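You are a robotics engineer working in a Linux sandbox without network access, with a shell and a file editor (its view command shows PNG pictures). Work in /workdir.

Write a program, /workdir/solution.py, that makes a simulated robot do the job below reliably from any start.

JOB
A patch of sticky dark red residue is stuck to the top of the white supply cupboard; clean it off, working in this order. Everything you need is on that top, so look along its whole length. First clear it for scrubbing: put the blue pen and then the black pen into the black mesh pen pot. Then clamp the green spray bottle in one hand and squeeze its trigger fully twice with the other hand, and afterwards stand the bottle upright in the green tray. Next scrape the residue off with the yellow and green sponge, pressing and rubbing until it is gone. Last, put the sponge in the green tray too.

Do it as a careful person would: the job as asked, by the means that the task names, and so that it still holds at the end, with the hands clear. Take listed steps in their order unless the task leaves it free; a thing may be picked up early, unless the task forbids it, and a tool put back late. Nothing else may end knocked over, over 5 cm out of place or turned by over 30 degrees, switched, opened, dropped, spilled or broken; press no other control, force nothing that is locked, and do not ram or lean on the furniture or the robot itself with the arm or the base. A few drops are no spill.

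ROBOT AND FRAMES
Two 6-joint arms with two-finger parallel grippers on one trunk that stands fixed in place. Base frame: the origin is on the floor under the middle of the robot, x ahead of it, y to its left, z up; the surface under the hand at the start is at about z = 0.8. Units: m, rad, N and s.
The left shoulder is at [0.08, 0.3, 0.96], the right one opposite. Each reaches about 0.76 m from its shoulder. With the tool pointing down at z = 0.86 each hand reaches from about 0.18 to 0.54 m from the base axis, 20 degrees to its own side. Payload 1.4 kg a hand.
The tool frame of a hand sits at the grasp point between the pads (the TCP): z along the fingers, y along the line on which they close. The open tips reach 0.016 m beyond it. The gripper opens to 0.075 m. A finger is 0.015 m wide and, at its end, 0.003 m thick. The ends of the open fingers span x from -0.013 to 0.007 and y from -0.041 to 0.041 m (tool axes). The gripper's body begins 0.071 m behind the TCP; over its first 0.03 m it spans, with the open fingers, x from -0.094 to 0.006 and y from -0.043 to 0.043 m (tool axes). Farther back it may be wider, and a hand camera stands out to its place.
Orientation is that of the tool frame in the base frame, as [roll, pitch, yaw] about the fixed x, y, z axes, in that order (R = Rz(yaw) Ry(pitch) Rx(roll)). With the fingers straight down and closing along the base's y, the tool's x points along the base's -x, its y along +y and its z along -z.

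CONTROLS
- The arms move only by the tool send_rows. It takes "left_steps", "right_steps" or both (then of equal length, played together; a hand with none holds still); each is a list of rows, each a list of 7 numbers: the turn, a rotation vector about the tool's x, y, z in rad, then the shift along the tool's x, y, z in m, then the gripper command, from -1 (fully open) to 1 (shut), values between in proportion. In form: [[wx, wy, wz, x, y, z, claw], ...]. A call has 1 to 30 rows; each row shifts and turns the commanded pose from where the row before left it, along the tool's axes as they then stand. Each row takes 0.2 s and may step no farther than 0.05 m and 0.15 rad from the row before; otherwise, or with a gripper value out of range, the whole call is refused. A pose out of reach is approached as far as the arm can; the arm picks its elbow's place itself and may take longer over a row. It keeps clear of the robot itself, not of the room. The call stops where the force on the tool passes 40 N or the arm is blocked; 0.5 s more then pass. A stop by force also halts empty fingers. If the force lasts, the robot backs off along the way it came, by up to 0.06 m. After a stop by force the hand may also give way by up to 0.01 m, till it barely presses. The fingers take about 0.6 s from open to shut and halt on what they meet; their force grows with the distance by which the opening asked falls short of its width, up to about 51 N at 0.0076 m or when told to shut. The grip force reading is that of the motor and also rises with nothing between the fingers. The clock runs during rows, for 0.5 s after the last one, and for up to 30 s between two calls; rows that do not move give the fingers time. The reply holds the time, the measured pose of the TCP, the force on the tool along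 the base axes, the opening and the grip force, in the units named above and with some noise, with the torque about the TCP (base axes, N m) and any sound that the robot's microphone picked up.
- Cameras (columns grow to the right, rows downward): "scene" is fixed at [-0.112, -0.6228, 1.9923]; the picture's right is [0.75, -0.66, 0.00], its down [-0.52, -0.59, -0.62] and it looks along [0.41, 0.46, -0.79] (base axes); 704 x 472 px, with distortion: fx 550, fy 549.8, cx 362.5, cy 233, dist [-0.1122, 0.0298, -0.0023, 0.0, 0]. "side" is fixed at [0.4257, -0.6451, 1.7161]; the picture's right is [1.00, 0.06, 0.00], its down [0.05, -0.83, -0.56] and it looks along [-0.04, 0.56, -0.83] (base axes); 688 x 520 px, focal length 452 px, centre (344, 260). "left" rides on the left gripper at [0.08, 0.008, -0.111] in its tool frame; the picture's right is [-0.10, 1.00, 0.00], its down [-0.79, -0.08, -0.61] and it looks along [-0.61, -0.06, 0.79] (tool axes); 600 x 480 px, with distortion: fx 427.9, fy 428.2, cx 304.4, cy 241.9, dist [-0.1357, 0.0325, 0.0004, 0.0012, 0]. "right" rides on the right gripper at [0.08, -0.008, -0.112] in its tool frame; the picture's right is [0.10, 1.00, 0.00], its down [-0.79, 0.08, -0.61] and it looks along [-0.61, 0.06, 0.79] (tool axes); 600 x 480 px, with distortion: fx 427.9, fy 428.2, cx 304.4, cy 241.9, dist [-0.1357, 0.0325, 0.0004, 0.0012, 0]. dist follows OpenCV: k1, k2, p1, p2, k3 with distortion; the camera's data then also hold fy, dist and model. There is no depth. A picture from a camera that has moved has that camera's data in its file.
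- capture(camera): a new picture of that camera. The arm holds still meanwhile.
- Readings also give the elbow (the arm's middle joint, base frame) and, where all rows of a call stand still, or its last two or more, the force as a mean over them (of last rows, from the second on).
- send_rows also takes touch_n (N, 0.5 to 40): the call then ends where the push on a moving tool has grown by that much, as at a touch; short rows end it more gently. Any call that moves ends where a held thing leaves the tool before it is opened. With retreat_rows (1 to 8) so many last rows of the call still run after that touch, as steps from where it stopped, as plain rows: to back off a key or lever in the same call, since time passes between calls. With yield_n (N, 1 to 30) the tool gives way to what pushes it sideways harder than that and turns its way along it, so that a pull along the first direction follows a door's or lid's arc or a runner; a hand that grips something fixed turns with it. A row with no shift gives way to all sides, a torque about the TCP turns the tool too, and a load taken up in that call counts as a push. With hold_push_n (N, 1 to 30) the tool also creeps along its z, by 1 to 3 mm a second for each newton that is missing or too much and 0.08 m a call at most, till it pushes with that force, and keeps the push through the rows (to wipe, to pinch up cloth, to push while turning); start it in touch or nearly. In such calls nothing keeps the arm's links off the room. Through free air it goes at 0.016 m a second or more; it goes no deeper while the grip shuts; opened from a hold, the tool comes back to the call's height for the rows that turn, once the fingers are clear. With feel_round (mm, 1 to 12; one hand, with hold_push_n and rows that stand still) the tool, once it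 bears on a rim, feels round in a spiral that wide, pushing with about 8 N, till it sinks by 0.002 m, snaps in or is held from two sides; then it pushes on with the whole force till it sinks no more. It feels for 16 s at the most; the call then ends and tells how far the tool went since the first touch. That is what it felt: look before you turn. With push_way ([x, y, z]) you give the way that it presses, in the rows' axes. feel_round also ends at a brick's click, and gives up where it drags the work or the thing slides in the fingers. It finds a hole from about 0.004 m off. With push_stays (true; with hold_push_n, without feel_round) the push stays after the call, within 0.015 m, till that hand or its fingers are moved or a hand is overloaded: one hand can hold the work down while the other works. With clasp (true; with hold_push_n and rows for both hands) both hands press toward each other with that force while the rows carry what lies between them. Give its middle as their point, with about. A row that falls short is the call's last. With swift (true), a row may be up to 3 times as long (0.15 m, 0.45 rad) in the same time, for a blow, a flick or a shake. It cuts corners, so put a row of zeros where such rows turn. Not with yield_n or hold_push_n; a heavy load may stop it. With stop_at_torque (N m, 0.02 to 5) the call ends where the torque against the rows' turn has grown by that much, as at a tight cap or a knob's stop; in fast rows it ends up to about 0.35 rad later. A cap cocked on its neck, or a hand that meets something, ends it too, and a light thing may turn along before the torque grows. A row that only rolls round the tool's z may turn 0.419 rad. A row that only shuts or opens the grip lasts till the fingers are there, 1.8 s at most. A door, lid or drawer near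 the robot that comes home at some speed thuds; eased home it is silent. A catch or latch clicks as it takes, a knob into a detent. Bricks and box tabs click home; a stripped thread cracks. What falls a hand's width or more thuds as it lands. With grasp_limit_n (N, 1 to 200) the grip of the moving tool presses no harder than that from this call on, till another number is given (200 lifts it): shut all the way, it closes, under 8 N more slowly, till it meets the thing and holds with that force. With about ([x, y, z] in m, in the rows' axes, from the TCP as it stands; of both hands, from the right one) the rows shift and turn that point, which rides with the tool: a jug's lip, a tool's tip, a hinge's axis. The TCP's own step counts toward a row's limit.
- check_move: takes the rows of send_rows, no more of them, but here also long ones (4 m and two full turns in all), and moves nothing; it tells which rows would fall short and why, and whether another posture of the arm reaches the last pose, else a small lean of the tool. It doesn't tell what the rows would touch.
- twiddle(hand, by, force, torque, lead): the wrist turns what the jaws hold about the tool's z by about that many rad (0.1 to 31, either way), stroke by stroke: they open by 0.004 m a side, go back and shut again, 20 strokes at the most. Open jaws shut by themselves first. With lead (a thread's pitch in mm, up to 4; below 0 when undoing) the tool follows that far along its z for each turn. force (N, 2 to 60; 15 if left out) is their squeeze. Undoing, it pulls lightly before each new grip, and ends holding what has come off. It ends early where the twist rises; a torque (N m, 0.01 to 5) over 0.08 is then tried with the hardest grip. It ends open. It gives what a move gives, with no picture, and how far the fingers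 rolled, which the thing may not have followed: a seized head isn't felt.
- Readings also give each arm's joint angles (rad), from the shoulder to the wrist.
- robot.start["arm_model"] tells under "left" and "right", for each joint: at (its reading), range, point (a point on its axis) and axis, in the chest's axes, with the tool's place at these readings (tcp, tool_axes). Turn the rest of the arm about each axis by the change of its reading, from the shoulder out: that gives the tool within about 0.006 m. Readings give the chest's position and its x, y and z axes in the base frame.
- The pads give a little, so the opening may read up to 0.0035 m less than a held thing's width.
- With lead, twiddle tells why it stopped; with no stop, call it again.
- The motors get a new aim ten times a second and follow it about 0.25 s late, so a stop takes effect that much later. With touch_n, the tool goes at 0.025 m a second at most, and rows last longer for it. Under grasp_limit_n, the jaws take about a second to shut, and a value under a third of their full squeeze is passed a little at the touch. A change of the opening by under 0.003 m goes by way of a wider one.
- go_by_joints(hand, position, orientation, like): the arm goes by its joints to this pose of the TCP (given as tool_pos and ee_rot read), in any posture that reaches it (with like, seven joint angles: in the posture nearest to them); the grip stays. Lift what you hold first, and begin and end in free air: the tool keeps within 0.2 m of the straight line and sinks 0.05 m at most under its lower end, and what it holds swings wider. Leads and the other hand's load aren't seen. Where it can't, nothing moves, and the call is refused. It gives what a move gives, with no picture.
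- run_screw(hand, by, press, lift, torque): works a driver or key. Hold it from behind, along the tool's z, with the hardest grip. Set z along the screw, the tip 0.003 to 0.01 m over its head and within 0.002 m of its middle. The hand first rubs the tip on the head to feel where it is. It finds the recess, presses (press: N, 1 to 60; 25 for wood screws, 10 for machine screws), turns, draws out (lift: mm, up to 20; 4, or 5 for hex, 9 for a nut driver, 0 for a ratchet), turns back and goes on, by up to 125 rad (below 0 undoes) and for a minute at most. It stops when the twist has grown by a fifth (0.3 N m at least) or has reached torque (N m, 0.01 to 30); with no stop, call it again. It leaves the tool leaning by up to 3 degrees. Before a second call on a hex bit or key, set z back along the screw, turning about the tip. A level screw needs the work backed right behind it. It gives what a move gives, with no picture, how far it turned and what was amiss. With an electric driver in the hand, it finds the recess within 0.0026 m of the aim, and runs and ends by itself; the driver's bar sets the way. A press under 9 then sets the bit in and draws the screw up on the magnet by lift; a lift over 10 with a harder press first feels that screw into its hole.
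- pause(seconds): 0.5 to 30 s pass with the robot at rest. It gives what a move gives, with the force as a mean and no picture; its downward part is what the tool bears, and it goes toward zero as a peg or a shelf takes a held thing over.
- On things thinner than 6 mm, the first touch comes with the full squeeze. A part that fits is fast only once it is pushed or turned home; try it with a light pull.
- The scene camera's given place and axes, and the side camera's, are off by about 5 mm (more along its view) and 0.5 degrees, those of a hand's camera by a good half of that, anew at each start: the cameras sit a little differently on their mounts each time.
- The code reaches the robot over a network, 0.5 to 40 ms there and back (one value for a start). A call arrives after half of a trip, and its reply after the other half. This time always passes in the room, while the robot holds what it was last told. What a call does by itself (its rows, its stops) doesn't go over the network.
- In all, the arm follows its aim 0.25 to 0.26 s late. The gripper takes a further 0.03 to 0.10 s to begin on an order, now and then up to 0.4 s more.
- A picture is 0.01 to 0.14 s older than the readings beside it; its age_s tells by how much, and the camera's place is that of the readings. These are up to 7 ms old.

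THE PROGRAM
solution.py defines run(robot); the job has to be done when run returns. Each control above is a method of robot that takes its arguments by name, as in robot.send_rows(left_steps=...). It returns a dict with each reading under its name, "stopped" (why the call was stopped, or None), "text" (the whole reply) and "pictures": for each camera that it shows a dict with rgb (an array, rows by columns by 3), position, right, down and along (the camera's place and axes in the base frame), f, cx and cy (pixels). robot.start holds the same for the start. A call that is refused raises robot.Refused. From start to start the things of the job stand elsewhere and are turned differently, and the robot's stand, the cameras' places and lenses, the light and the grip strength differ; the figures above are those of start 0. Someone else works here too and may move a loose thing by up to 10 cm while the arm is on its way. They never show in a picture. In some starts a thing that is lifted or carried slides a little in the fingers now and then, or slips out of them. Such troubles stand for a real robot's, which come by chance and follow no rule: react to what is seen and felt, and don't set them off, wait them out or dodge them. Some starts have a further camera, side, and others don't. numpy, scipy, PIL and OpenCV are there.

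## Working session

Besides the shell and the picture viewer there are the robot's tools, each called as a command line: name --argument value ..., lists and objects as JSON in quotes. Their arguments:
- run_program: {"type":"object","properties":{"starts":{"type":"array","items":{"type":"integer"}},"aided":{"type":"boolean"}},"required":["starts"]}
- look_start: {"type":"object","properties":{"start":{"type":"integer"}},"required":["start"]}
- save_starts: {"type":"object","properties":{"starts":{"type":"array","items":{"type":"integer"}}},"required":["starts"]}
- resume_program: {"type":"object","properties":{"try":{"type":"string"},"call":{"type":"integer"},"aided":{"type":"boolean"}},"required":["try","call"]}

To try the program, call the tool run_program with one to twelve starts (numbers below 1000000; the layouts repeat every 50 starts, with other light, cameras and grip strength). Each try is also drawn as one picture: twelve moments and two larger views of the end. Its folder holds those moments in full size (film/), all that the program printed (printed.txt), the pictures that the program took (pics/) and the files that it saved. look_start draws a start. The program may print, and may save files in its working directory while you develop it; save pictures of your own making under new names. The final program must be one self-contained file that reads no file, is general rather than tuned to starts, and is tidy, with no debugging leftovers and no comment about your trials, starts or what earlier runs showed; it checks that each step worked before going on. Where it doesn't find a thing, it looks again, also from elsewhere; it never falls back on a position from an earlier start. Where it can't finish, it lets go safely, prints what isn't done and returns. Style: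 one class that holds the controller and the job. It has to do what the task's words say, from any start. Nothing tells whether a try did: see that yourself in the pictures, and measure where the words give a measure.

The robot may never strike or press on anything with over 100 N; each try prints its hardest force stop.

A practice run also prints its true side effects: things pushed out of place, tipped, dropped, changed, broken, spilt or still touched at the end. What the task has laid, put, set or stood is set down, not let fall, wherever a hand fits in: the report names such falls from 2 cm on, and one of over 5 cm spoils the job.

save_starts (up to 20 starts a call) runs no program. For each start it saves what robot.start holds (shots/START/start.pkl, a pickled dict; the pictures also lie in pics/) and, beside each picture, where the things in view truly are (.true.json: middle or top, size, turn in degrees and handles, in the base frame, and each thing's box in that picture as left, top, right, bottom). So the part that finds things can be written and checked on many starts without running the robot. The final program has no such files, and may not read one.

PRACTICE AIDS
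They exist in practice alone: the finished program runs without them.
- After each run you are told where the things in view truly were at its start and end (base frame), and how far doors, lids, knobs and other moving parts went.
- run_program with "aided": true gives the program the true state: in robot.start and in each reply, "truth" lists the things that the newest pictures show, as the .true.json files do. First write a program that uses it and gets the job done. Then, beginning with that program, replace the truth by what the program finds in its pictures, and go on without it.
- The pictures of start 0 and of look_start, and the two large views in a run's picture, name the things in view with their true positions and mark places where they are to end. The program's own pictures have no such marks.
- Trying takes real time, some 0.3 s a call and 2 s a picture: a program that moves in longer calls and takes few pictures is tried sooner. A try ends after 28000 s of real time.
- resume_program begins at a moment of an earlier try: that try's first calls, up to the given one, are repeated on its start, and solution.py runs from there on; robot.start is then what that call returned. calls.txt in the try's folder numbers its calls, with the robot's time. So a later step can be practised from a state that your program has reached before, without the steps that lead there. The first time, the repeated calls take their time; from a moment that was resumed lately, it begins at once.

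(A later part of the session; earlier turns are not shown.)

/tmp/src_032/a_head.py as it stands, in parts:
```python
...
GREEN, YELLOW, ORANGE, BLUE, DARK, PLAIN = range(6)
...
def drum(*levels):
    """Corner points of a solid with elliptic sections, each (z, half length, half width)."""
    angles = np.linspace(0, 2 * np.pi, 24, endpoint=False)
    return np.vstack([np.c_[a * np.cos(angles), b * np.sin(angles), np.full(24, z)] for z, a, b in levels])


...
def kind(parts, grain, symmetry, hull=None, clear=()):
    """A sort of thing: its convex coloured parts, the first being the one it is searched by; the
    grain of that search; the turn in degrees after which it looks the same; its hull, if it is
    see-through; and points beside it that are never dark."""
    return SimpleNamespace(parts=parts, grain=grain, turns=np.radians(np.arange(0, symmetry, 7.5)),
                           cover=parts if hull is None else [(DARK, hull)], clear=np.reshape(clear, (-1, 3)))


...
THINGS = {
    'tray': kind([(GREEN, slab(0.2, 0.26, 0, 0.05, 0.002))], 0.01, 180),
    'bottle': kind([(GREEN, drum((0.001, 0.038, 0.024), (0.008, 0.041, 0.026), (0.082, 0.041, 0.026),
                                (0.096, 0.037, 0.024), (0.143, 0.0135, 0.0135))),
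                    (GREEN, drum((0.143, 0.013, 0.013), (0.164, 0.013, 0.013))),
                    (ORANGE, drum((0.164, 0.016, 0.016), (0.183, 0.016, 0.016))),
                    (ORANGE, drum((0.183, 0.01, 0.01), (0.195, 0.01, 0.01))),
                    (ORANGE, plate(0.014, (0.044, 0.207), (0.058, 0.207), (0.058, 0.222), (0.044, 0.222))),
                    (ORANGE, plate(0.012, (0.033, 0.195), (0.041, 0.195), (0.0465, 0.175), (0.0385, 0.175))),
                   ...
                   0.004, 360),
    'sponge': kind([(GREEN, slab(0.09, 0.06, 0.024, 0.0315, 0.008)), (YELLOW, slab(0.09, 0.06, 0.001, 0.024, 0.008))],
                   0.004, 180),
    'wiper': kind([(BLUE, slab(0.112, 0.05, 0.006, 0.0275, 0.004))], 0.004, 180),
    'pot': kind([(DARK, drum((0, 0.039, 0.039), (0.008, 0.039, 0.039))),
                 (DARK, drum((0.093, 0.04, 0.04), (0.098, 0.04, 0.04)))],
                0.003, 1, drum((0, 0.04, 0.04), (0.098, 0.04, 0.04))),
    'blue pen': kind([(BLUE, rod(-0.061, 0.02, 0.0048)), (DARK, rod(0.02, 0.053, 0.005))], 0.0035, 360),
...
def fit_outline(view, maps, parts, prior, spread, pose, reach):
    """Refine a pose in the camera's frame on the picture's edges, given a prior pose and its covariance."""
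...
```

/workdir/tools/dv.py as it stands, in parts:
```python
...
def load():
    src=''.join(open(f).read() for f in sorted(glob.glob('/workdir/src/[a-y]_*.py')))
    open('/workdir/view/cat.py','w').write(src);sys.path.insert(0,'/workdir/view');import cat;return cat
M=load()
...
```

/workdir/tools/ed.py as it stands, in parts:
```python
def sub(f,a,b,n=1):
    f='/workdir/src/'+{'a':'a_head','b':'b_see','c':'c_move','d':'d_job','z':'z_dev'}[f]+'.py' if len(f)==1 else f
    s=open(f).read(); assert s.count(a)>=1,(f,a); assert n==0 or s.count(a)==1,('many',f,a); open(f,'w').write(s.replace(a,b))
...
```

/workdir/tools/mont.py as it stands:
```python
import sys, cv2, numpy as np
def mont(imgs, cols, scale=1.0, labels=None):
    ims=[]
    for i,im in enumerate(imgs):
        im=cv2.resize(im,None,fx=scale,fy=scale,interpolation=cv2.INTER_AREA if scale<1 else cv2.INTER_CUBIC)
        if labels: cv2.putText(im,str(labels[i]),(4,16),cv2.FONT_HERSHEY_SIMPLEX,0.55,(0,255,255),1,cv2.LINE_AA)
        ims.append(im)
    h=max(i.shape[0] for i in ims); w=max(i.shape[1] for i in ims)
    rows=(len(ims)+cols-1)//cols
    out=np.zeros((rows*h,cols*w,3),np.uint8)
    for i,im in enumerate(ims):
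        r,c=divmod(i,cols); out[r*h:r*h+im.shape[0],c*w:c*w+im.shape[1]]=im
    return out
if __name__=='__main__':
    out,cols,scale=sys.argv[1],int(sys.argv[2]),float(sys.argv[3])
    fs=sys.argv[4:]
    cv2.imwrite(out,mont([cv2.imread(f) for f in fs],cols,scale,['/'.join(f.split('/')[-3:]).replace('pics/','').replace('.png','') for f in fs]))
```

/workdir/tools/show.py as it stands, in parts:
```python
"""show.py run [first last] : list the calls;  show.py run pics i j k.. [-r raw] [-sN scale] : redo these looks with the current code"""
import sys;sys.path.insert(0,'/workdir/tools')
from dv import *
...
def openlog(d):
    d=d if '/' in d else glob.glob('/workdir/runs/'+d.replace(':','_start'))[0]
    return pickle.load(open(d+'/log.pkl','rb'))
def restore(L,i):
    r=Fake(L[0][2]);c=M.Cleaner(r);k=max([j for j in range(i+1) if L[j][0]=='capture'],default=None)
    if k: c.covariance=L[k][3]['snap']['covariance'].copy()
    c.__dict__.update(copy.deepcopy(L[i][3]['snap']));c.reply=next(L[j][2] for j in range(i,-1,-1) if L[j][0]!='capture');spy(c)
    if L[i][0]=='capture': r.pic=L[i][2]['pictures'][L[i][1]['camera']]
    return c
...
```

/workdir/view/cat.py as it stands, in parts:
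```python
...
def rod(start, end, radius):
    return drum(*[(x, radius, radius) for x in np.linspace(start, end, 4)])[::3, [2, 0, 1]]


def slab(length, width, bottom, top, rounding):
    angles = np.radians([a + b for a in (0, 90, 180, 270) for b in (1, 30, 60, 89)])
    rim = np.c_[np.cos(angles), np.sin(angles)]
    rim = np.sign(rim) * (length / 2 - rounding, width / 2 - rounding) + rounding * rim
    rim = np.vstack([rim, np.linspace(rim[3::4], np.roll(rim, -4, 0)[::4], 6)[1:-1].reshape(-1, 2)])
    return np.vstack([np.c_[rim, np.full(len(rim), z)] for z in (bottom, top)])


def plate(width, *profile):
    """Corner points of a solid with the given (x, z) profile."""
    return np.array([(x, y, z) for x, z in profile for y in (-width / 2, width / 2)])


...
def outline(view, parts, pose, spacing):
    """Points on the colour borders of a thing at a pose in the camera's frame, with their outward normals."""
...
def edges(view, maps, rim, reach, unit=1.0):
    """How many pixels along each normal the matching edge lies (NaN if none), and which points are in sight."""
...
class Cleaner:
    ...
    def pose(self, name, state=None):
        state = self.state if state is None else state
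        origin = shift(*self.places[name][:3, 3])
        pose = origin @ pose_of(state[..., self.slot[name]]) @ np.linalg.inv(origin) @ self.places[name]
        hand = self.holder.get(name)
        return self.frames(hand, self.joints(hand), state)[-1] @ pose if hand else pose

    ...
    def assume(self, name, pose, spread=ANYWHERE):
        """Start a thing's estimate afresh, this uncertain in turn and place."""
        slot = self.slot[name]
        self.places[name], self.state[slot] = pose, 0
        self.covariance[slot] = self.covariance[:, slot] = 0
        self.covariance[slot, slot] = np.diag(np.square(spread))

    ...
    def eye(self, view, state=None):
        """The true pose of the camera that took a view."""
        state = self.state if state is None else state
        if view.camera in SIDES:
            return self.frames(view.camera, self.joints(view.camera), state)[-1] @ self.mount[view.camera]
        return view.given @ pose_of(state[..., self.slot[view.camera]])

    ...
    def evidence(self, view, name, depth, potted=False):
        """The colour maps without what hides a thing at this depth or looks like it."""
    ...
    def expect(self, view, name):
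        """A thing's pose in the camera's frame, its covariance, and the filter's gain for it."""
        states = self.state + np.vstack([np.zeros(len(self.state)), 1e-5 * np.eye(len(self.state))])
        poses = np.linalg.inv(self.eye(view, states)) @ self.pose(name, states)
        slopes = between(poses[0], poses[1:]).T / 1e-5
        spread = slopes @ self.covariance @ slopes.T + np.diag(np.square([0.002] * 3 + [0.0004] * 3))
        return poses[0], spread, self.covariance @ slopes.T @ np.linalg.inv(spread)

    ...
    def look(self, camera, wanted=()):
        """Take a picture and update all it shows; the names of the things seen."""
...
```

```bash
cd /workdir; python3 - <<'E'
import sys; sys.path.insert(0,'tools')
from ed import sub
sub('src/a_head.py', """    'pot': kind([(DARK, drum((0, 0.039, 0.039), (0.008, 0.039, 0.039))),
                 (DARK, drum((0.093, 0.04, 0.04), (0.098, 0.04, 0.04)))],
""", """    'pot': kind([(DARK, drum((0, 0.041, 0.041), (0.01, 0.041, 0.041))),
                 (DARK, drum((0.091, 0.0405, 0.0405), (0.098, 0.0405, 0.0405)))],
""")
E
cat tools/dv.py | head -30; cat > /tmp/t54.py <<'E'
import sys;sys.path.insert(0,'/workdir/tools')
from show import *
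from dv import M
import os,collections
np.set_printoptions(precision=3,suppress=True,linewidth=200)
out=collections.defaultdict(list)
for d in sorted(glob.glob('/workdir/runs/03[03]_*')):
    L=openlog(d);n=collections.Counter()
    for i,e in enumerate(L[:200]):
        if e[0]!='capture' or e[1]['camera'] not in M.SIDES or e[3]['fn'][2]!='inspect' and 'inspect' not in e[3]['fn']: continue
        if min(n[k] for k in M.THINGS)>=2: break
        c=restore(L,i);seen=c.look(e[1]['camera']);v=c.view
        for name in seen:
            if n[name]>=2 or name in c.holder or name in c.potted: continue
            maps=c.evidence(v,name,np.linalg.norm((np.linalg.inv(c.eye(v))@c.pose(name))[:3,3])-.03)
            c.assume(name,c.pose(name));prior,cov,_=c.expect(v,name)
            f=M.fit_outline(v,maps,M.THINGS[name].parts,prior,cov,prior,5)
            if f and f.seen>.7:
                out[name].append((d[-12:],i,v.rgb.astype(np.float16),v.focal,v.centre,maps.astype(np.float16),prior,cov,f.support));n[name]+=1
for k in out:
    pickle.dump(out[k],open('/tmp/cal_%s.pkl'%k.replace(' ',''),'wb'));print(k,len(out[k]),np.percentile([o[-1] for o in out[k]],[0,10,50,90]))
E
tools/build.sh tools/x_all.py; OMP_NUM_THREADS=1 timeout 560 python3 /tmp/t54.py
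```

```text
"""offline helpers"""
import sys,pickle,json,time,glob,os;sys.path.insert(0,'/workdir/tools')
import numpy as np,cv2
from mont import mont
np.set_printoptions(precision=3,suppress=True,linewidth=200)
def load():
    src=''.join(open(f).read() for f in sorted(glob.glob('/workdir/src/[a-y]_*.py')))
    open('/workdir/view/cat.py','w').write(src);sys.path.insert(0,'/workdir/view');import cat;return cat
M=load()
def truth(things):
    d={};pens=[]
    for t in things:
        n=t['name']
        if 'top' in t: continue
        if n=='pen':
            if not any(np.allclose(t['centre'],p[:3,3]) for p in pens): pens.append(M.shift(*t['centre'])@M.turn(2,np.radians(t['yaw'])))
        k={'returns tray':'tray','small spray bottle':'bottle','whiteboard wiper':'wiper','pen pot':'pot'}.get(n)
        if k: d[k]=M.shift(*t['centre'][:2],t['foot_top_z'][0])@M.turn(2,np.radians(t['yaw']+180*(k=='bottle')))@M.shift(-.0085*(k=='bottle'),0,0)
        if n=='sponge':
            c=np.array(t['corners']);a,b=c[1]-c[0],c[2]-c[1];a=a if np.linalg.norm(a[:2])>np.linalg.norm(b[:2]) else b
            d['sponge']=M.shift(*t['centre'][:2],t['centre'][2]-.016)@M.turn(2,np.arctan2(a[1],a[0]))
    d['pens']=pens;return d
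def start_truth(s): return truth(sum([json.load(open(f))['things'] for f in sorted(glob.glob(f'/workdir/shots/{s}/pics/*.true.json'))[::-1]],[]))
def errors(c,T):
    out=[]
    for n in M.THINGS:
        if n not in c.places: out.append(f'{n[:5]} ----');continue
        p=c.pose(n);t=T.get(n) if 'pen' not in n else min(T['pens'],key=lambda t:np.linalg.norm(t[:3,3]-p[:3,3]),default=None)
        if t is None: out.append(f'{n[:5]} ??');continue
        if n=='black pen': t=t@M.shift(-.004,0,0)
blue pen 44 [0.673 0.8   0.872 0.955]
wiper 44 [0.65  0.688 0.913 1.   ]
tray 41 [0.788 0.937 0.993 1.   ]
pot 48 [0.74  0.838 0.926 0.956]
black pen 48 [0.605 0.761 0.923 1.   ]
sponge 36 [0.528 0.587 0.754 0.951]
bottle 41 [0.533 0.604 0.714 0.815]
```

```bash
cd /workdir; cat > /tmp/t55.py <<'E'
import sys;sys.path.insert(0,'/workdir/tools')
from dv import *
from types import SimpleNamespace as NS
name=sys.argv[1]
D=pickle.load(open('/tmp/cal_%s.pkl'%name.replace(' ',''),'rb'))
D=sorted(D,key=lambda o:o[-1]);D=D[::max(1,len(D)//12)][:12]
ims=[]
for d,i,rgb,f,cen,maps,prior,cov,s in D:
    v=NS(rgb=rgb.astype(np.float32),focal=f,centre=cen);maps=maps.astype(np.float32);parts=M.THINGS[name].parts
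    fit=M.fit_outline(v,maps,parts,prior,cov,prior,5)
    rim=M.outline(v,parts,fit.pose,3);off,ins=M.edges(v,maps,rim,3)
    px=((rim.pixels.min(0)+rim.pixels.max(0))/2).astype(int);r=int((rim.pixels.max(0)-rim.pixels.min(0)).max()*.56)
    a=np.clip(np.nan_to_num(v.rgb[...,::-1])**.7*220,0,255).astype('uint8')
    a=cv2.copyMakeBorder(a,300,300,300,300,0);a=cv2.resize(a[300+px[1]-r:300+px[1]+r,300+px[0]-r:300+px[0]+r],(450,450),interpolation=cv2.INTER_LINEAR)
    for p,o,s_ in zip(rim.pixels,off,ins):
        col=(128,128,128) if not s_ else (0,0,255) if np.isnan(o) else (255,255,0) if abs(o)<1.3 else (255,0,255) if o>0 else (255,0,0)
        cv2.circle(a,tuple(((p-px+r+.5)*225/r).astype(int)),2,col,-1)
    cv2.putText(a,'%.2f'%fit.support,(4,24),0,.8,(0,255,255),2);ims.append(a)
cv2.imwrite('/workdir/view/%s.png'%sys.argv[2],mont(ims,4,1))
E
OMP_NUM_THREADS=1 python3 /tmp/t55.py bottle a; OMP_NUM_THREADS=1 python3 /tmp/t55.py sponge b
```

```text
(no output)
```

View /workdir/view/a.png

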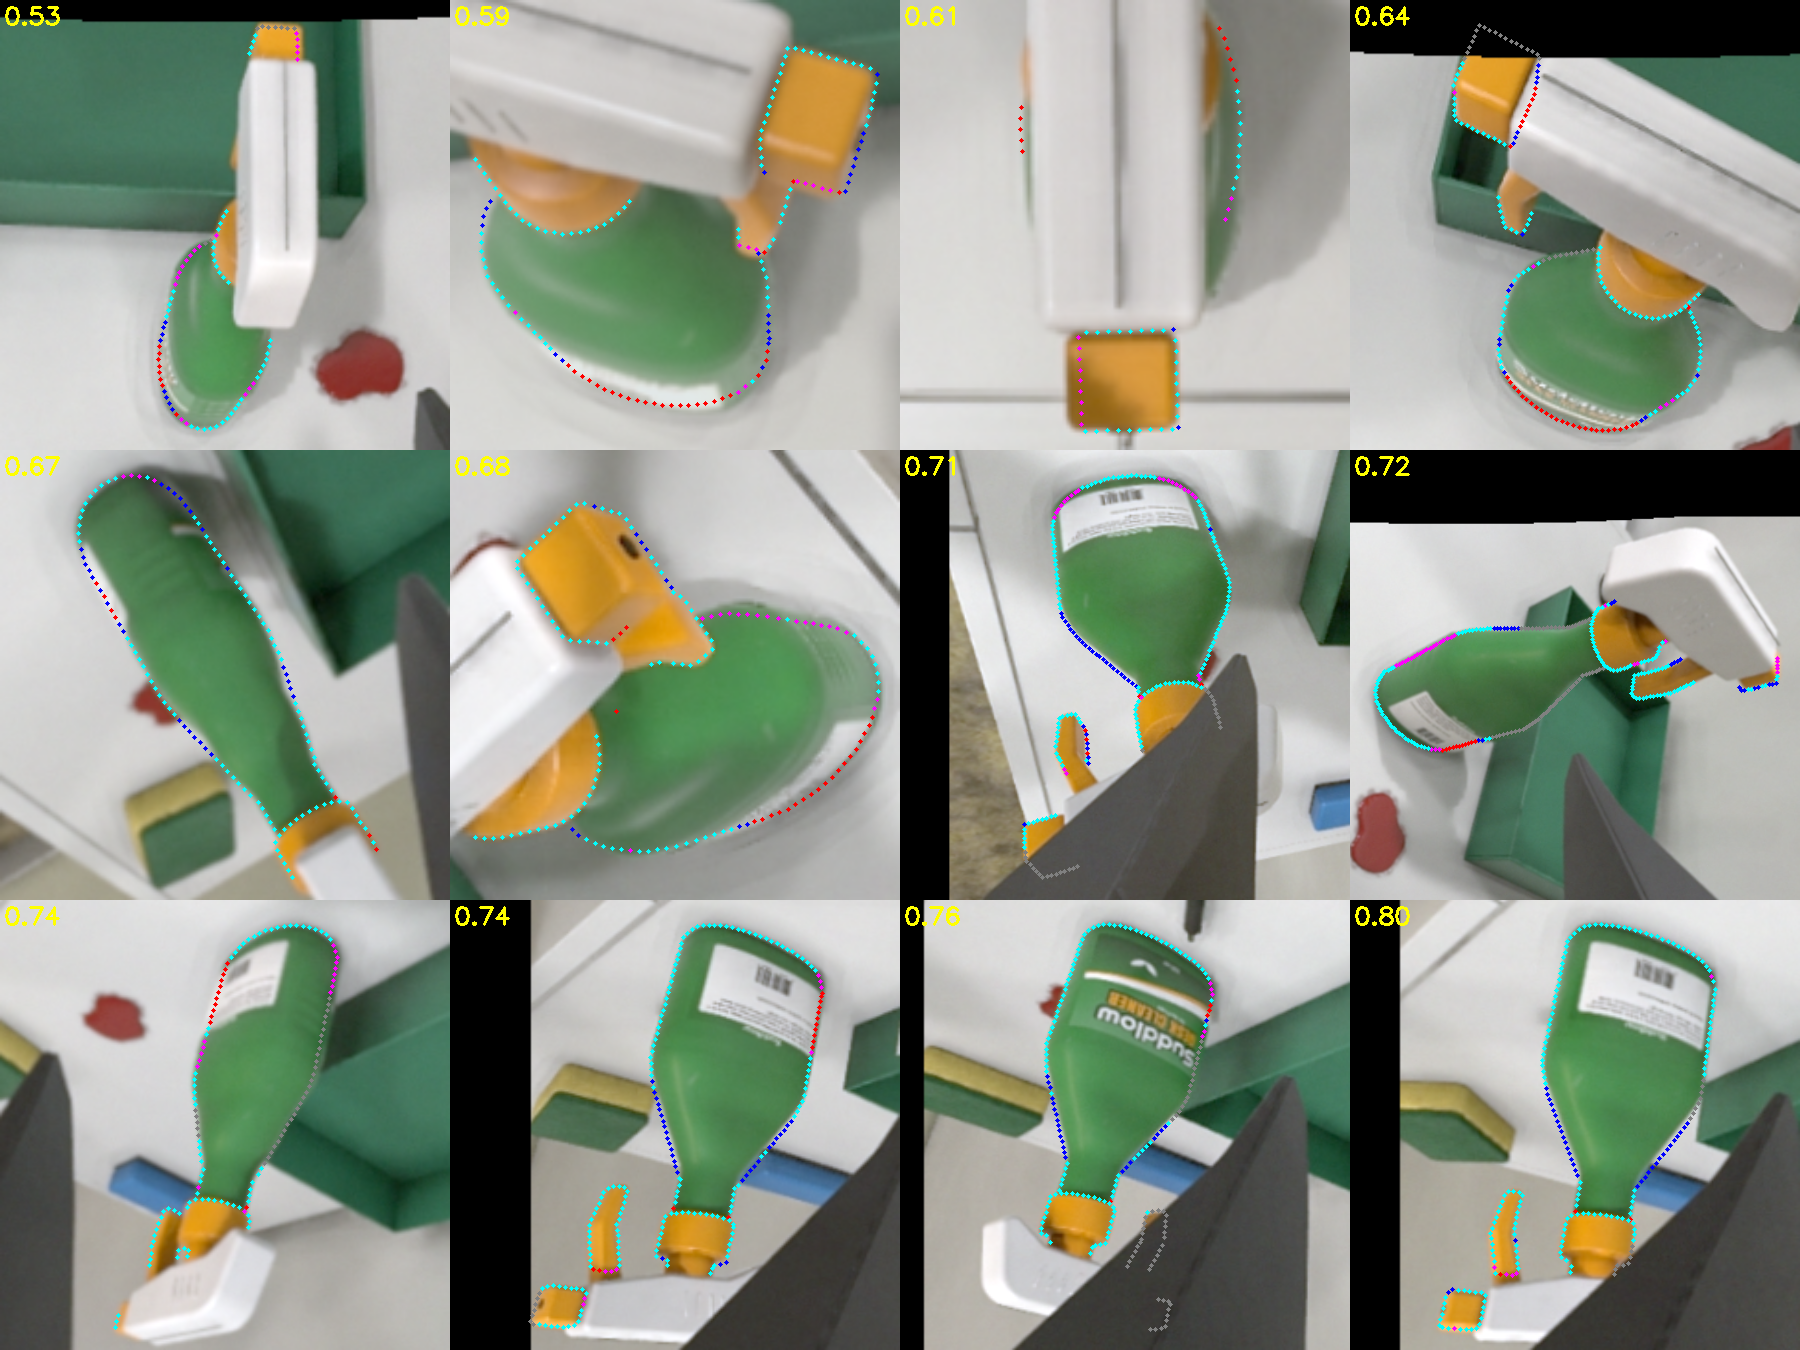

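View /workdir/view/b.png

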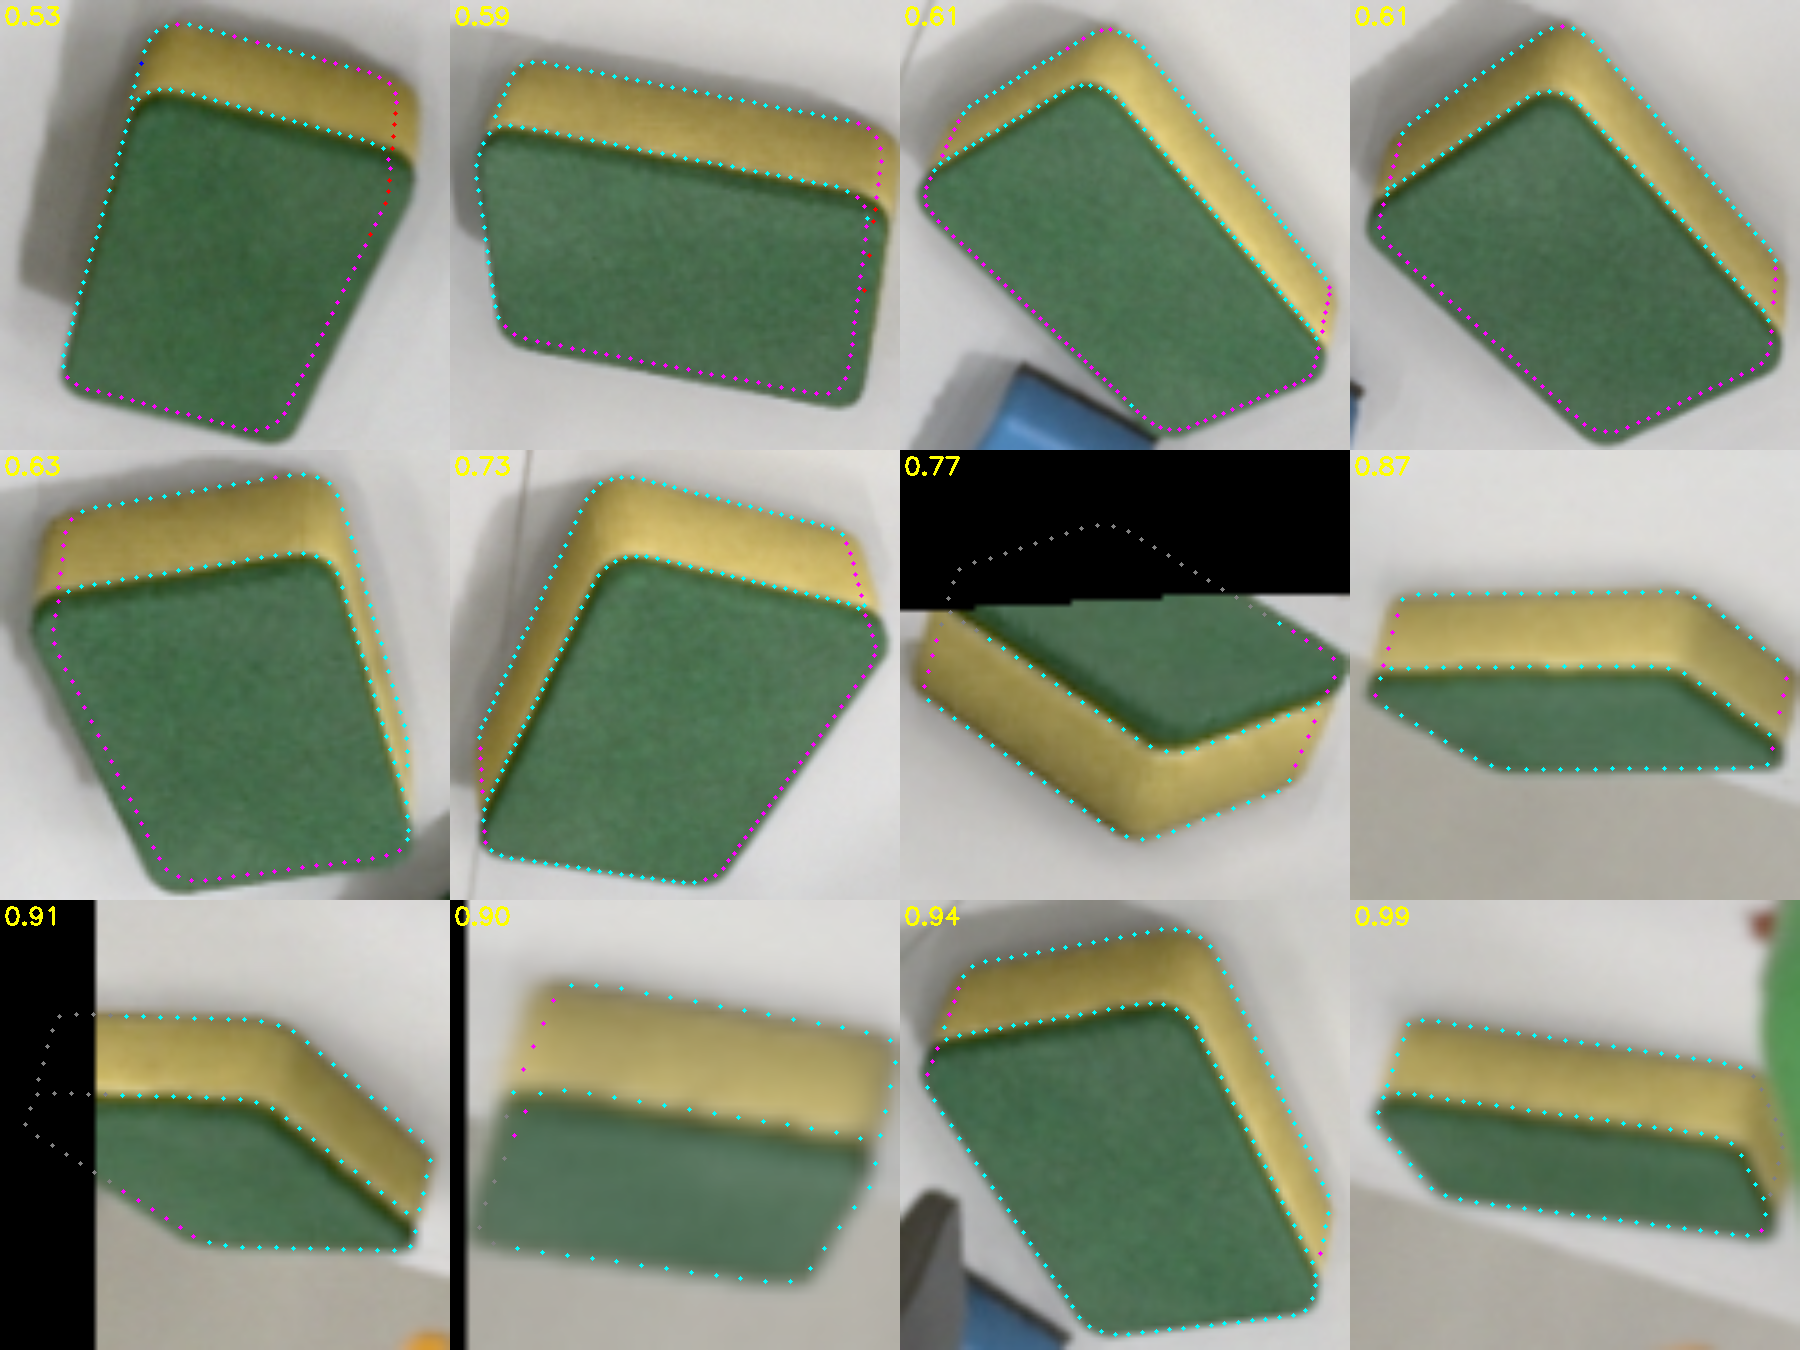

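```bash
cd /workdir; cat > /tmp/t56.py <<'E'
import sys;sys.path.insert(0,'/workdir/tools')
from dv import *
from types import SimpleNamespace as NS
np.set_printoptions(precision=4,suppress=True,linewidth=200)
name=sys.argv[1]
D=pickle.load(open('/tmp/cal_%s.pkl'%name.replace(' ',''),'rb'))
V=[(NS(rgb=o[2].astype(np.float32),focal=o[3],centre=o[4]),o[5],o[6],o[7]) for o in D];del D
G,O,P,Y,B,K=M.GREEN,M.ORANGE,M.PLAIN,M.YELLOW,M.BLUE,M.DARK;drum,plate,slab,rod=M.drum,M.plate,M.slab,M.rod
if name=='sponge':
    p=np.array([.09,.06,.024,.0315,.008,.001])
    def parts(p): l,w,a,b,r,z=p;return [(G,slab(l,w,a,b,r)),(Y,slab(l,w,z,a,r))]
if name=='wiper':
    p=np.array([.112,.05,.006,.0275,.004])
    def parts(p): return [(B,slab(*p))]
if name=='blue pen':
    p=np.array([-.061,.02,.0048,.053,.005])
    def parts(p): return [(B,rod(p[0],p[1],p[2])),(K,rod(p[1],p[3],p[4]))]
if name=='black pen':
    p=np.array([.057,.0049])
    def parts(p): return [(K,rod(-p[0],p[0],p[1]))]
if name=='bottle':
    p=np.array([.038,.024,.008,.041,.026,.082,.041,.026,.096,.037,.024,.138,.0135,.013,.164,.016,.183,.014,.044,.058,.207,.222,.026])
    def parts(p):
        a0,b0,z1,a1,b1,z2,a2,b2,z3,a3,b3,z4,r4,r5,z5,r6,z6,w,x0,x1,za,zb,hw=p
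        return [(G,drum((.001,a0,b0),(z1,a1,b1),(z2,a2,b2),(z3,a3,b3),(z4,r4,r4))),(G,drum((z4,r5,r5),(z5,r5,r5))),(O,drum((z5,r6,r6),(z6,r6,r6))),(O,drum((z6,.01,.01),(.195,.01,.01))),
          (O,plate(w,(x0,za),(x1,za),(x1,zb),(x0,zb)))]+M.THINGS['bottle'].parts[5:7]+[(P,plate(hw,(-.041,.195),(x0,.195),(x0,.225),(-.035,.225))),M.THINGS['bottle'].parts[8]]
def sc(p):
    pp=parts(p);return np.array([(lambda f:f.support if f else 0)(M.fit_outline(v,m,pp,pr,cov,pr,5)) for v,m,pr,cov in V])
best=sc(p).mean();print(best)
for step in eval(sys.argv[2]):
    for k in range(len(p)):
        for s in (-1,1):
            n=0
            while True:
                q=p.copy();q[k]+=s*step;x=sc(q).mean()
                if x>best+.003: p,best=q,x;n+=1
                else: break
            if n: break
    print(p,round(best,3),flush=True)
print(np.percentile(sc(p),[0,10,50,90]))
E
export OMP_NUM_THREADS=1; (timeout 560 python3 /tmp/t56.py bottle "(.002,.001,.001)" > /tmp/cb.txt 2>&1 &) ; for n in sponge wiper; do echo $n; python3 /tmp/t56.py $n "(.002,.001,.001,.0005)"; done; for n in "blue pen" "black pen"; do echo $n; python3 /tmp/t56.py "$n" "(.002,.001,.0003)"; done; sleep 100; cat /tmp/cb.txt
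```

```text
sponge
0.7713373566256551
[0.094  0.064  0.026  0.0315 0.008  0.001 ] 0.984
[0.094  0.064  0.026  0.0315 0.008  0.001 ] 0.984
[0.094  0.064  0.026  0.0315 0.008  0.001 ] 0.984
[0.094  0.064  0.026  0.0315 0.008  0.001 ] 0.984
[0.7451 0.9734 0.9973 1.    ]
wiper
0.8752574571128647
[0.112  0.05   0.006  0.0275 0.004 ] 0.875
[0.112  0.05   0.005  0.0275 0.006 ] 0.896
[0.112  0.05   0.005  0.0275 0.006 ] 0.896
[0.112  0.0495 0.005  0.0275 0.006 ] 0.901
[0.5862 0.7345 0.9604 1.    ]
blue pen
0.8699582993456033
[-0.061   0.02    0.0048  0.053   0.005 ] 0.87
[-0.061   0.02    0.0048  0.053   0.005 ] 0.87
[-0.061   0.0203  0.0048  0.053   0.005 ] 0.875
[0.6964 0.802  0.8711 0.9621]
black pen
0.8917707468063636
[0.055  0.0049] 0.9
[0.055  0.0049] 0.9
[0.055  0.0049] 0.9
[0.6136 0.803  0.9159 0.9759]
0.7282969792949456
[0.038  0.024  0.006  0.041  0.026  0.082  0.041  0.026  0.096  0.037  0.024  0.138  0.0135 0.013  0.164  0.016  0.183  0.014  0.044  0.058  0.207  0.222  0.026 ] 0.734
[0.038  0.024  0.006  0.041  0.026  0.082  0.041  0.026  0.096  0.037  0.024  0.138  0.0135 0.013  0.164  0.016  0.183  0.015  0.044  0.058  0.207  0.222  0.026 ] 0.741
[0.038  0.024  0.006  0.041  0.026  0.082  0.041  0.026  0.095  0.037  0.024  0.138  0.0135 0.013  0.164  0.016  0.183  0.015  0.044  0.057  0.207  0.222  0.026 ] 0.75
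[0.5816 0.6107 0.7602 0.8698]
```

```bash
cd /workdir; python3 - <<'E'
import sys; sys.path.insert(0,'tools')
from ed import sub
f='src/a_head.py'
sub(f, """drum((0.001, 0.038, 0.024), (0.008, 0.041, 0.026), (0.082, 0.041, 0.026),
                                (0.096, 0.037, 0.024), (0.143, 0.0135, 0.0135))),
                    (GREEN, drum((0.143, 0.013, 0.013), (0.164, 0.013, 0.013))),""",
"""drum((0.001, 0.038, 0.024), (0.006, 0.041, 0.026), (0.082, 0.041, 0.026),
                                (0.095, 0.037, 0.024), (0.138, 0.0135, 0.0135))),
                    (GREEN, drum((0.138, 0.013, 0.013), (0.164, 0.013, 0.013))),""")
sub(f, "plate(0.014, (0.044, 0.207), (0.058, 0.207), (0.058, 0.222), (0.044, 0.222))", "plate(0.015, (0.044, 0.207), (0.057, 0.207), (0.057, 0.222), (0.044, 0.222))")
sub(f, """    'sponge': kind([(GREEN, slab(0.09, 0.06, 0.024, 0.0315, 0.008)), (YELLOW, slab(0.09, 0.06, 0.001, 0.024, 0.008))],
                   0.004, 180),""", """    'sponge': kind([(GREEN, slab(0.094, 0.064, 0.026, 0.0315, 0.008)),
                    (YELLOW, slab(0.094, 0.064, 0.001, 0.026, 0.008))], 0.004, 180),""")
sub(f, "slab(0.112, 0.05, 0.006, 0.0275, 0.004)", "slab(0.112, 0.05, 0.005, 0.0275, 0.006)")
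E
export OMP_NUM_THREADS=1; python3 tools/show.py 033:102 44 135 | cut -c1-200; python3 tools/show.py 033:102 pics 55:134 -h -s.5
```

```text
44 l 10 travel<reach_for<lift_pen<take_pen<pot_pen<s t101 [0.493 0.169 0.889] miss [-1 -1  4] op 0.0299 gf 0 F [-6  3 -2] 
45 PIC left check<reach_for<lift_pen<take_pen<pot_pen<st :: bla 4 -2 0 
46 l 4 glide<reach_for<lift_pen<take_pen<pot_pen<st t103 [0.496 0.172 0.855] miss [ 0 -2  4] op 0.0299 gf 0 F [ 0 -1  1] 
47 PIC left check<reach_for<lift_pen<take_pen<pot_pen<st :: bla 4 -2 0 
48 l 3 glide<reach_for<lift_pen<take_pen<pot_pen<st t104 [0.497 0.173 0.85 ] miss [ 0 -2  4] op 0.0299 gf 0 F [-1  0  1] 
49 l 3 settle<reach_for<lift_pen<take_pen<pot_pen<s t106 [0.496 0.176 0.847] miss [-1  1  0] op 0.0299 gf 0 F [-5  3  0] 
50 l 5 glide<reach_for<lift_pen<take_pen<pot_pen<st t107 [0.499 0.179 0.819] miss [0 0 3] op 0.0297 gf 0 F [-1  0  3] 
51 PIC left check<reach_for<lift_pen<take_pen<pot_pen<st :: bla 7 1 0 
52 l 3 grip<lift_pen<take_pen<pot_pen<stow_pen<atte t110 [0.495 0.18  0.815] miss [-4  2  3] op 0.0084 gf 25 F [-1  0  3] 
53 l 5 glide<back_off<lift_pen<take_pen<pot_pen<sto t111 [0.495 0.178 0.849] miss [-3  1 -8] op 0.0084 gf 26 F [-1  0 -2] 
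54 PIC left lift_pen<take_pen<pot_pen<stow_pen<attempt<w :: bla* 4 -3 -0 t0/35 
55 l 19 travel<carry_to<pot_pen<stow_pen<attempt<wor t118 [0.599 0.312 1.126] miss [ 1 -3 -6] op 0.0078 gf 24 F [ 0  0 -2] 
56 l 12 travel<carry_to<pot_pen<stow_pen<attempt<wor t121 [0.668 0.352 1.066] miss [-1 -1  2] op 0.0078 gf 24 F [-8  1 -2] 
57 r 14 travel<inspect<check_pen<pot_pen<stow_pen<at t125 [ 0.548 -0.336  1.204] miss [0 0 0] op 0.0750 gf 0 F [-5 -1 -3] 
58 r 13 travel<inspect<check_pen<pot_pen<stow_pen<at t128 [0.582 0.087 1.086] miss [ 0 -2  4] op 0.0750 gf 0 F [-4 -4 -2] 
59 PIC right inspect<check_pen<pot_pen<stow_pen<attempt<w :: pot 1 -6 -0 UNSEEN
60 r 7 travel<inspect<check_pen<pot_pen<stow_pen<at t131 [0.567 0.14  1.066] miss [-1 -1  0] op 0.0750 gf 0 F [-1 -2  0] 
61 r 7 travel<inspect<check_pen<pot_pen<stow_pen<at t133 [0.469 0.243 1.006] miss [0 0 4] op 0.0750 gf 0 F [ -5 -10   2] 
62 PIC right inspect<check_pen<pot_pen<stow_pen<attempt<w :: pot 1 -6 -0 UNSEEN
63 r 7 travel<inspect<check_pen<pot_pen<stow_pen<at t136 [0.612 0.118 1.069] miss [  2  -1 -11] op 0.0750 gf 0 F [-3 -2 -2] 
64 r 8 travel<inspect<check_pen<pot_pen<stow_pen<at t138 [0.582 0.102 1.116] miss [ 2  0 -6] op 0.0750 gf 0 F [-4 -2 -3] 
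65 PIC right inspect<check_pen<pot_pen<stow_pen<attempt<w :: pot 1 -6 -0 UNSEEN
66 r 27 travel<park<check_pen<pot_pen<stow_pen<attem t145 [ 0.15  -0.556  1.153] miss [ 1  0 -1] op 0.0750 gf 0 F [ 1 -2  4] 
67 l 0 recover<attempt<work t146 [0.668 0.352 1.065] miss [-1 -1  0] op 0.0078 gf 23 F [-2  0  0] 
68 r 3 grip<recover<attempt<work t147 [ 0.15  -0.555  1.153] miss [0 0 0] op 0.0750 gf 0 F [0 0 1] 
69 l 5 glide<back_off<recover<attempt<work t149 [0.667 0.352 1.107] miss [-1  0  2] op 0.0078 gf 23 F [-6  1 -3] 
70 r 15 travel<inspect<survey<tour<find<pot_pen t153 [ 0.409 -0.409  1.309] miss [ 2  1 -2] op 0.0750 gf 0 F [-2 -1 -4] 
71 r 17 travel<inspect<survey<tour<find<pot_pen t157 [0.465 0.139 1.048] miss [-1  0  2] op 0.0750 gf 0 F [-3 -7 -1] 
72 PIC right inspect<survey<tour<find<pot_pen<stow_pen :: tra 3 -7 0 | pot 1 -6 -0 UNSEEN
73 r 9 travel<park<pot_pen<stow_pen<attempt<work t162 [ 0.524 -0.108  1.193] miss [ 1  0 -7] op 0.0750 gf 0 F [ 0  0 -2] 
74 r 22 travel<park<pot_pen<stow_pen<attempt<work t167 [ 0.152 -0.555  1.152] miss [ 1 -1 -1] op 0.0750 gf 0 F [2 0 1] 
75 l 4 travel<carry_to<pot_pen<stow_pen<attempt<wor t169 [0.69  0.329 1.07 ] miss [-5  4  7] op 0.0077 gf 23 F [-7  1  0] 
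76 r 14 travel<inspect<check_pen<pot_pen<stow_pen<at t173 [ 0.537 -0.312  1.243] miss [-1  0 -1] op 0.0750 gf 0 F [ 1 -2  1] 
77 r 16 travel<inspect<check_pen<pot_pen<stow_pen<at t177 [0.446 0.221 1.05 ] miss [ 0 -2  4] op 0.0750 gf 0 F [-2 -2  0] 
78 PIC right inspect<check_pen<pot_pen<stow_pen<attempt<w :: pot 1 -7 -0 UNSEEN
79 r 16 travel<inspect<check_pen<pot_pen<stow_pen<at t183 [0.544 0.1   1.192] miss [ 3  2 -9] op 0.0750 gf 0 F [-1  0 -4] 
80 r 12 travel<inspect<check_pen<pot_pen<stow_pen<at t186 [0.668 0.097 1.067] miss [ 1 -1  8] op 0.0750 gf 0 F [-5 -2  0] 
81 PIC right inspect<check_pen<pot_pen<stow_pen<attempt<w :: tra 2 -7 0 | pot 1 -7 -0 UNSEEN
82 r 4 travel<inspect<check_pen<pot_pen<stow_pen<at t188 [0.613 0.14  1.032] miss [ 1  3 -8] op 0.0750 gf 0 F [12  8  0] 
83 PIC right inspect<check_pen<pot_pen<stow_pen<attempt<w :: pot 0 -7 -0 UNSEEN
84 r 11 travel<park<check_pen<pot_pen<stow_pen<attem t192 [ 0.675 -0.172  1.229] miss [ 4  1 -8] op 0.0750 gf 0 F [7 1 0] 
85 r 20 travel<park<check_pen<pot_pen<stow_pen<attem t196 [ 0.154 -0.553  1.153] miss [2 0 0] op 0.0750 gf 0 F [ 2 -1  2] 
86 l 0 recover<attempt<work t198 [0.691 0.328 1.067] miss [-5  2  5] op 0.0078 gf 23 F [-5  0  1] 
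87 r 3 grip<recover<attempt<work t199 [ 0.153 -0.554  1.153] miss [0 0 0] op 0.0750 gf 0 F [ 2 -2  2] 
88 r 24 travel<inspect<survey<tour<find<pot_pen t205 [ 0.656 -0.084  1.282] miss [-1  0  2] op 0.0750 gf 0 F [-6 -4 -4] 
89 r 11 travel<inspect<survey<tour<find<pot_pen t208 [0.576 0.16  0.997] miss [0 1 8] op 0.0750 gf 0 F [-2 -3  1] 
90 PIC right inspect<survey<tour<find<pot_pen<stow_pen :: pot 0 -7 -0 UNSEEN
91 r 8 travel<park<pot_pen<stow_pen<attempt<work t213 [0.528 0.013 1.187] miss [ 2  2 -3] op 0.0750 gf 0 F [4 4 2] 
92 r 24 travel<park<pot_pen<stow_pen<attempt<work t218 [ 0.151 -0.555  1.153] miss [ 0 -1  0] op 0.0750 gf 0 F [ 2 -1  3] 
93 l 4 travel<carry_to<pot_pen<stow_pen<attempt<wor t221 [0.682 0.352 1.089] miss [  1  -1 -11] op 0.0077 gf 23 F [-1  0 -3] 
94 l 4 travel<carry_to<pot_pen<stow_pen<attempt<wor t222 [0.677 0.37  1.069] miss [ 0 -1  7] op 0.0077 gf 23 F [ 5 -2  2] 
95 r 25 travel<inspect<check_pen<pot_pen<stow_pen<at t228 [0.578 0.086 1.071] miss [0 1 6] op 0.0750 gf 0 F [4 3 4] 
96 PIC right inspect<check_pen<pot_pen<stow_pen<attempt<w :: pot 0 -7 -0 UNSEEN
97 r 7 travel<inspect<check_pen<pot_pen<stow_pen<at t232 [0.561 0.106 1.141] miss [ 2  1 -9] op 0.0750 gf 0 F [10  7  5] 
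98 r 15 travel<inspect<check_pen<pot_pen<stow_pen<at t235 [0.447 0.222 1.062] miss [ 2  1 -8] op 0.0750 gf 0 F [4 2 1] 
99 PIC right inspect<check_pen<pot_pen<stow_pen<attempt<w :: pot 0 -7 -0 UNSEEN
100 r 5 travel<inspect<check_pen<pot_pen<stow_pen<at t238 [0.484 0.162 1.047] miss [ 1  1 -5] op 0.0750 gf 0 F [1 2 2] 
101 PIC right inspect<check_pen<pot_pen<stow_pen<attempt<w :: pot 0 -7 -0 UNSEEN
102 r 8 travel<park<check_pen<pot_pen<stow_pen<attem t241 [ 0.557 -0.054  1.18 ] miss [ 3  2 -3] op 0.0750 gf 0 F [6 3 3] 
103 r 19 travel<park<check_pen<pot_pen<stow_pen<attem t245 [ 0.154 -0.554  1.155] miss [ 2 -1  1] op 0.0750 gf 0 F [2 0 2] 
104 PIC scene glance<pot_pen<stow_pen<attempt<work :: tra 1 -7 0 | bot -0 -6 0 | spo -2 -6 1 | pot -0 -7 -0 | bla* 3 -10 -37 t75/143 
105 PIC side glance<pot_pen<stow_pen<attempt<work :: tra 1 -7 0 | bot -0 -6 0 | spo -1 -7 1 | pot 0 -7 -0 UNSEEN
106 l 0 recover<attempt<work t248 [0.681 0.369 1.066] miss [0 0 4] op 0.0077 gf 22 F [0 0 0] 
107 r 3 grip<recover<attempt<work t250 [ 0.154 -0.555  1.155] miss [0 0 0] op 0.0750 gf 0 F [2 0 2] 
108 r 3 travel<park<lay_down<pot_pen<stow_pen<attemp t251 [ 0.154 -0.555  1.155] miss [ 1 -1  0] op 0.0750 gf 0 F [ 1 -1  2] 
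109 l 14 travel<carry_to<lay_down<pot_pen<stow_pen<at t256 [0.465 0.333 1.288] miss [ 2  0 -2] op 0.0077 gf 22 F [3 0 3] 
110 l 17 travel<carry_to<lay_down<pot_pen<stow_pen<at t260 [0.47  0.251 0.887] miss [2 0 5] op 0.0078 gf 23 F [4 2 1] 
111 l 5 glide<bring<set_down<lay_down<pot_pen<stow_p t261 [0.471 0.251 0.86 ] miss [2 0 5] op 0.0075 gf 22 F [0 1 3] 
112 l 3 glide<bring<set_down<lay_down<pot_pen<stow_p t262 [0.472 0.251 0.855] miss [3 0 7] op 0.0075 gf 22 F [0 0 2] 
113 l 3 set_down<lay_down<pot_pen<stow_pen<attempt<w t263 [0.472 0.251 0.855] miss [0 0 0] op 0.0075 gf 22 F [ 1  0 -1] 
114 l 3 grip<set_down<lay_down<pot_pen<stow_pen<atte t265 [0.472 0.251 0.855] miss [0 0 0] op 0.0300 gf 0 F [0 0 0] 
115 l 7 glide<back_off<set_down<lay_down<pot_pen<sto t267 [0.467 0.293 0.927] miss [-1 -2 -3] op 0.0300 gf 0 F [ 2  0 -2] 
116 l 9 travel<inspect<survey<tour<find<take_pen t270 [0.457 0.339 0.949] miss [-2  0 -3] op 0.0748 gf 0 F [ 5  4 -1] 
117 PIC left inspect<survey<tour<find<take_pen<pot_pen :: tra 1 -7 0 | bla 2 -15 -1 t0/36 
118 l 11 travel<reach_for<lift_pen<take_pen<pot_pen<s t274 [0.469 0.236 0.882] miss [-2  0 -3] op 0.0301 gf 0 F [ 4  0 -2] 
119 PIC left check<reach_for<lift_pen<take_pen<pot_pen<st :: pot 0 -7 -0 | bla 1 -15 -1 t0/36 
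120 l 4 glide<reach_for<lift_pen<take_pen<pot_pen<st t276 [0.471 0.231 0.855] miss [0 0 3] op 0.0301 gf 0 F [0 0 2] 
121 PIC left check<reach_for<lift_pen<take_pen<pot_pen<st :: bla 2 -14 -1 t0/36 
122 l 3 glide<reach_for<lift_pen<take_pen<pot_pen<st t277 [0.47  0.231 0.849] miss [ 0 -1  3] op 0.0301 gf 0 F [2 0 2] 
123 l 3 settle<reach_for<lift_pen<take_pen<pot_pen<s t278 [0.471 0.232 0.847] miss [1 1 0] op 0.0301 gf 0 F [-4  0  0] 
124 l 5 glide<reach_for<lift_pen<take_pen<pot_pen<st t280 [0.472 0.228 0.818] miss [1 1 2] op 0.0301 gf 0 F [-3  2  4] 
125 PIC left check<reach_for<lift_pen<take_pen<pot_pen<st :: bla 2 -13 -1 t0/36 
126 l 3 grip<lift_pen<take_pen<pot_pen<stow_pen<atte t283 [0.466 0.227 0.817] miss [-5  0  2] op 0.0088 gf 22 F [0 0 4] 
127 l 5 glide<back_off<lift_pen<take_pen<pot_pen<sto t284 [0.468 0.229 0.855] miss [-2  1 -5] op 0.0088 gf 22 F [ 0  0 -2] 
128 PIC left lift_pen<take_pen<pot_pen<stow_pen<attempt<w :: bla* 2 -8 1 t1/16 
129 l 22 travel<carry_to<pot_pen<stow_pen<attempt<wor t291 [0.64 0.24 1.09] miss [ 0  1 -1] op 0.0088 gf 22 F [-5  0 -2] 
130 l 9 travel<carry_to<pot_pen<stow_pen<attempt<wor t293 [0.668 0.359 1.059] miss [-1  0  5] op 0.0088 gf 22 F [-3  0 -1] 
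131 r 29 travel<inspect<check_pen<pot_pen<stow_pen<at t300 [0.545 0.171 1.097] miss [-1 -1  5] op 0.0750 gf 0 F [-2 -1  0] 
132 PIC right inspect<check_pen<pot_pen<stow_pen<attempt<w :: pot 0 -7 -0 | bla* 3 -4 -5 t89/90 
133 r 29 travel<park<check_pen<pot_pen<stow_pen<attem t307 [ 0.154 -0.556  1.156] miss [ 1 -1  2] op 0.0750 gf 0 F [ 1 -1  2] 
134 PIC scene glance<pot_pen<stow_pen<attempt<work :: tra 2 -7 0 | bot -0 -6 0 | spo -1 -7 1 | pot 0 -7 -0 UNSEEN
```

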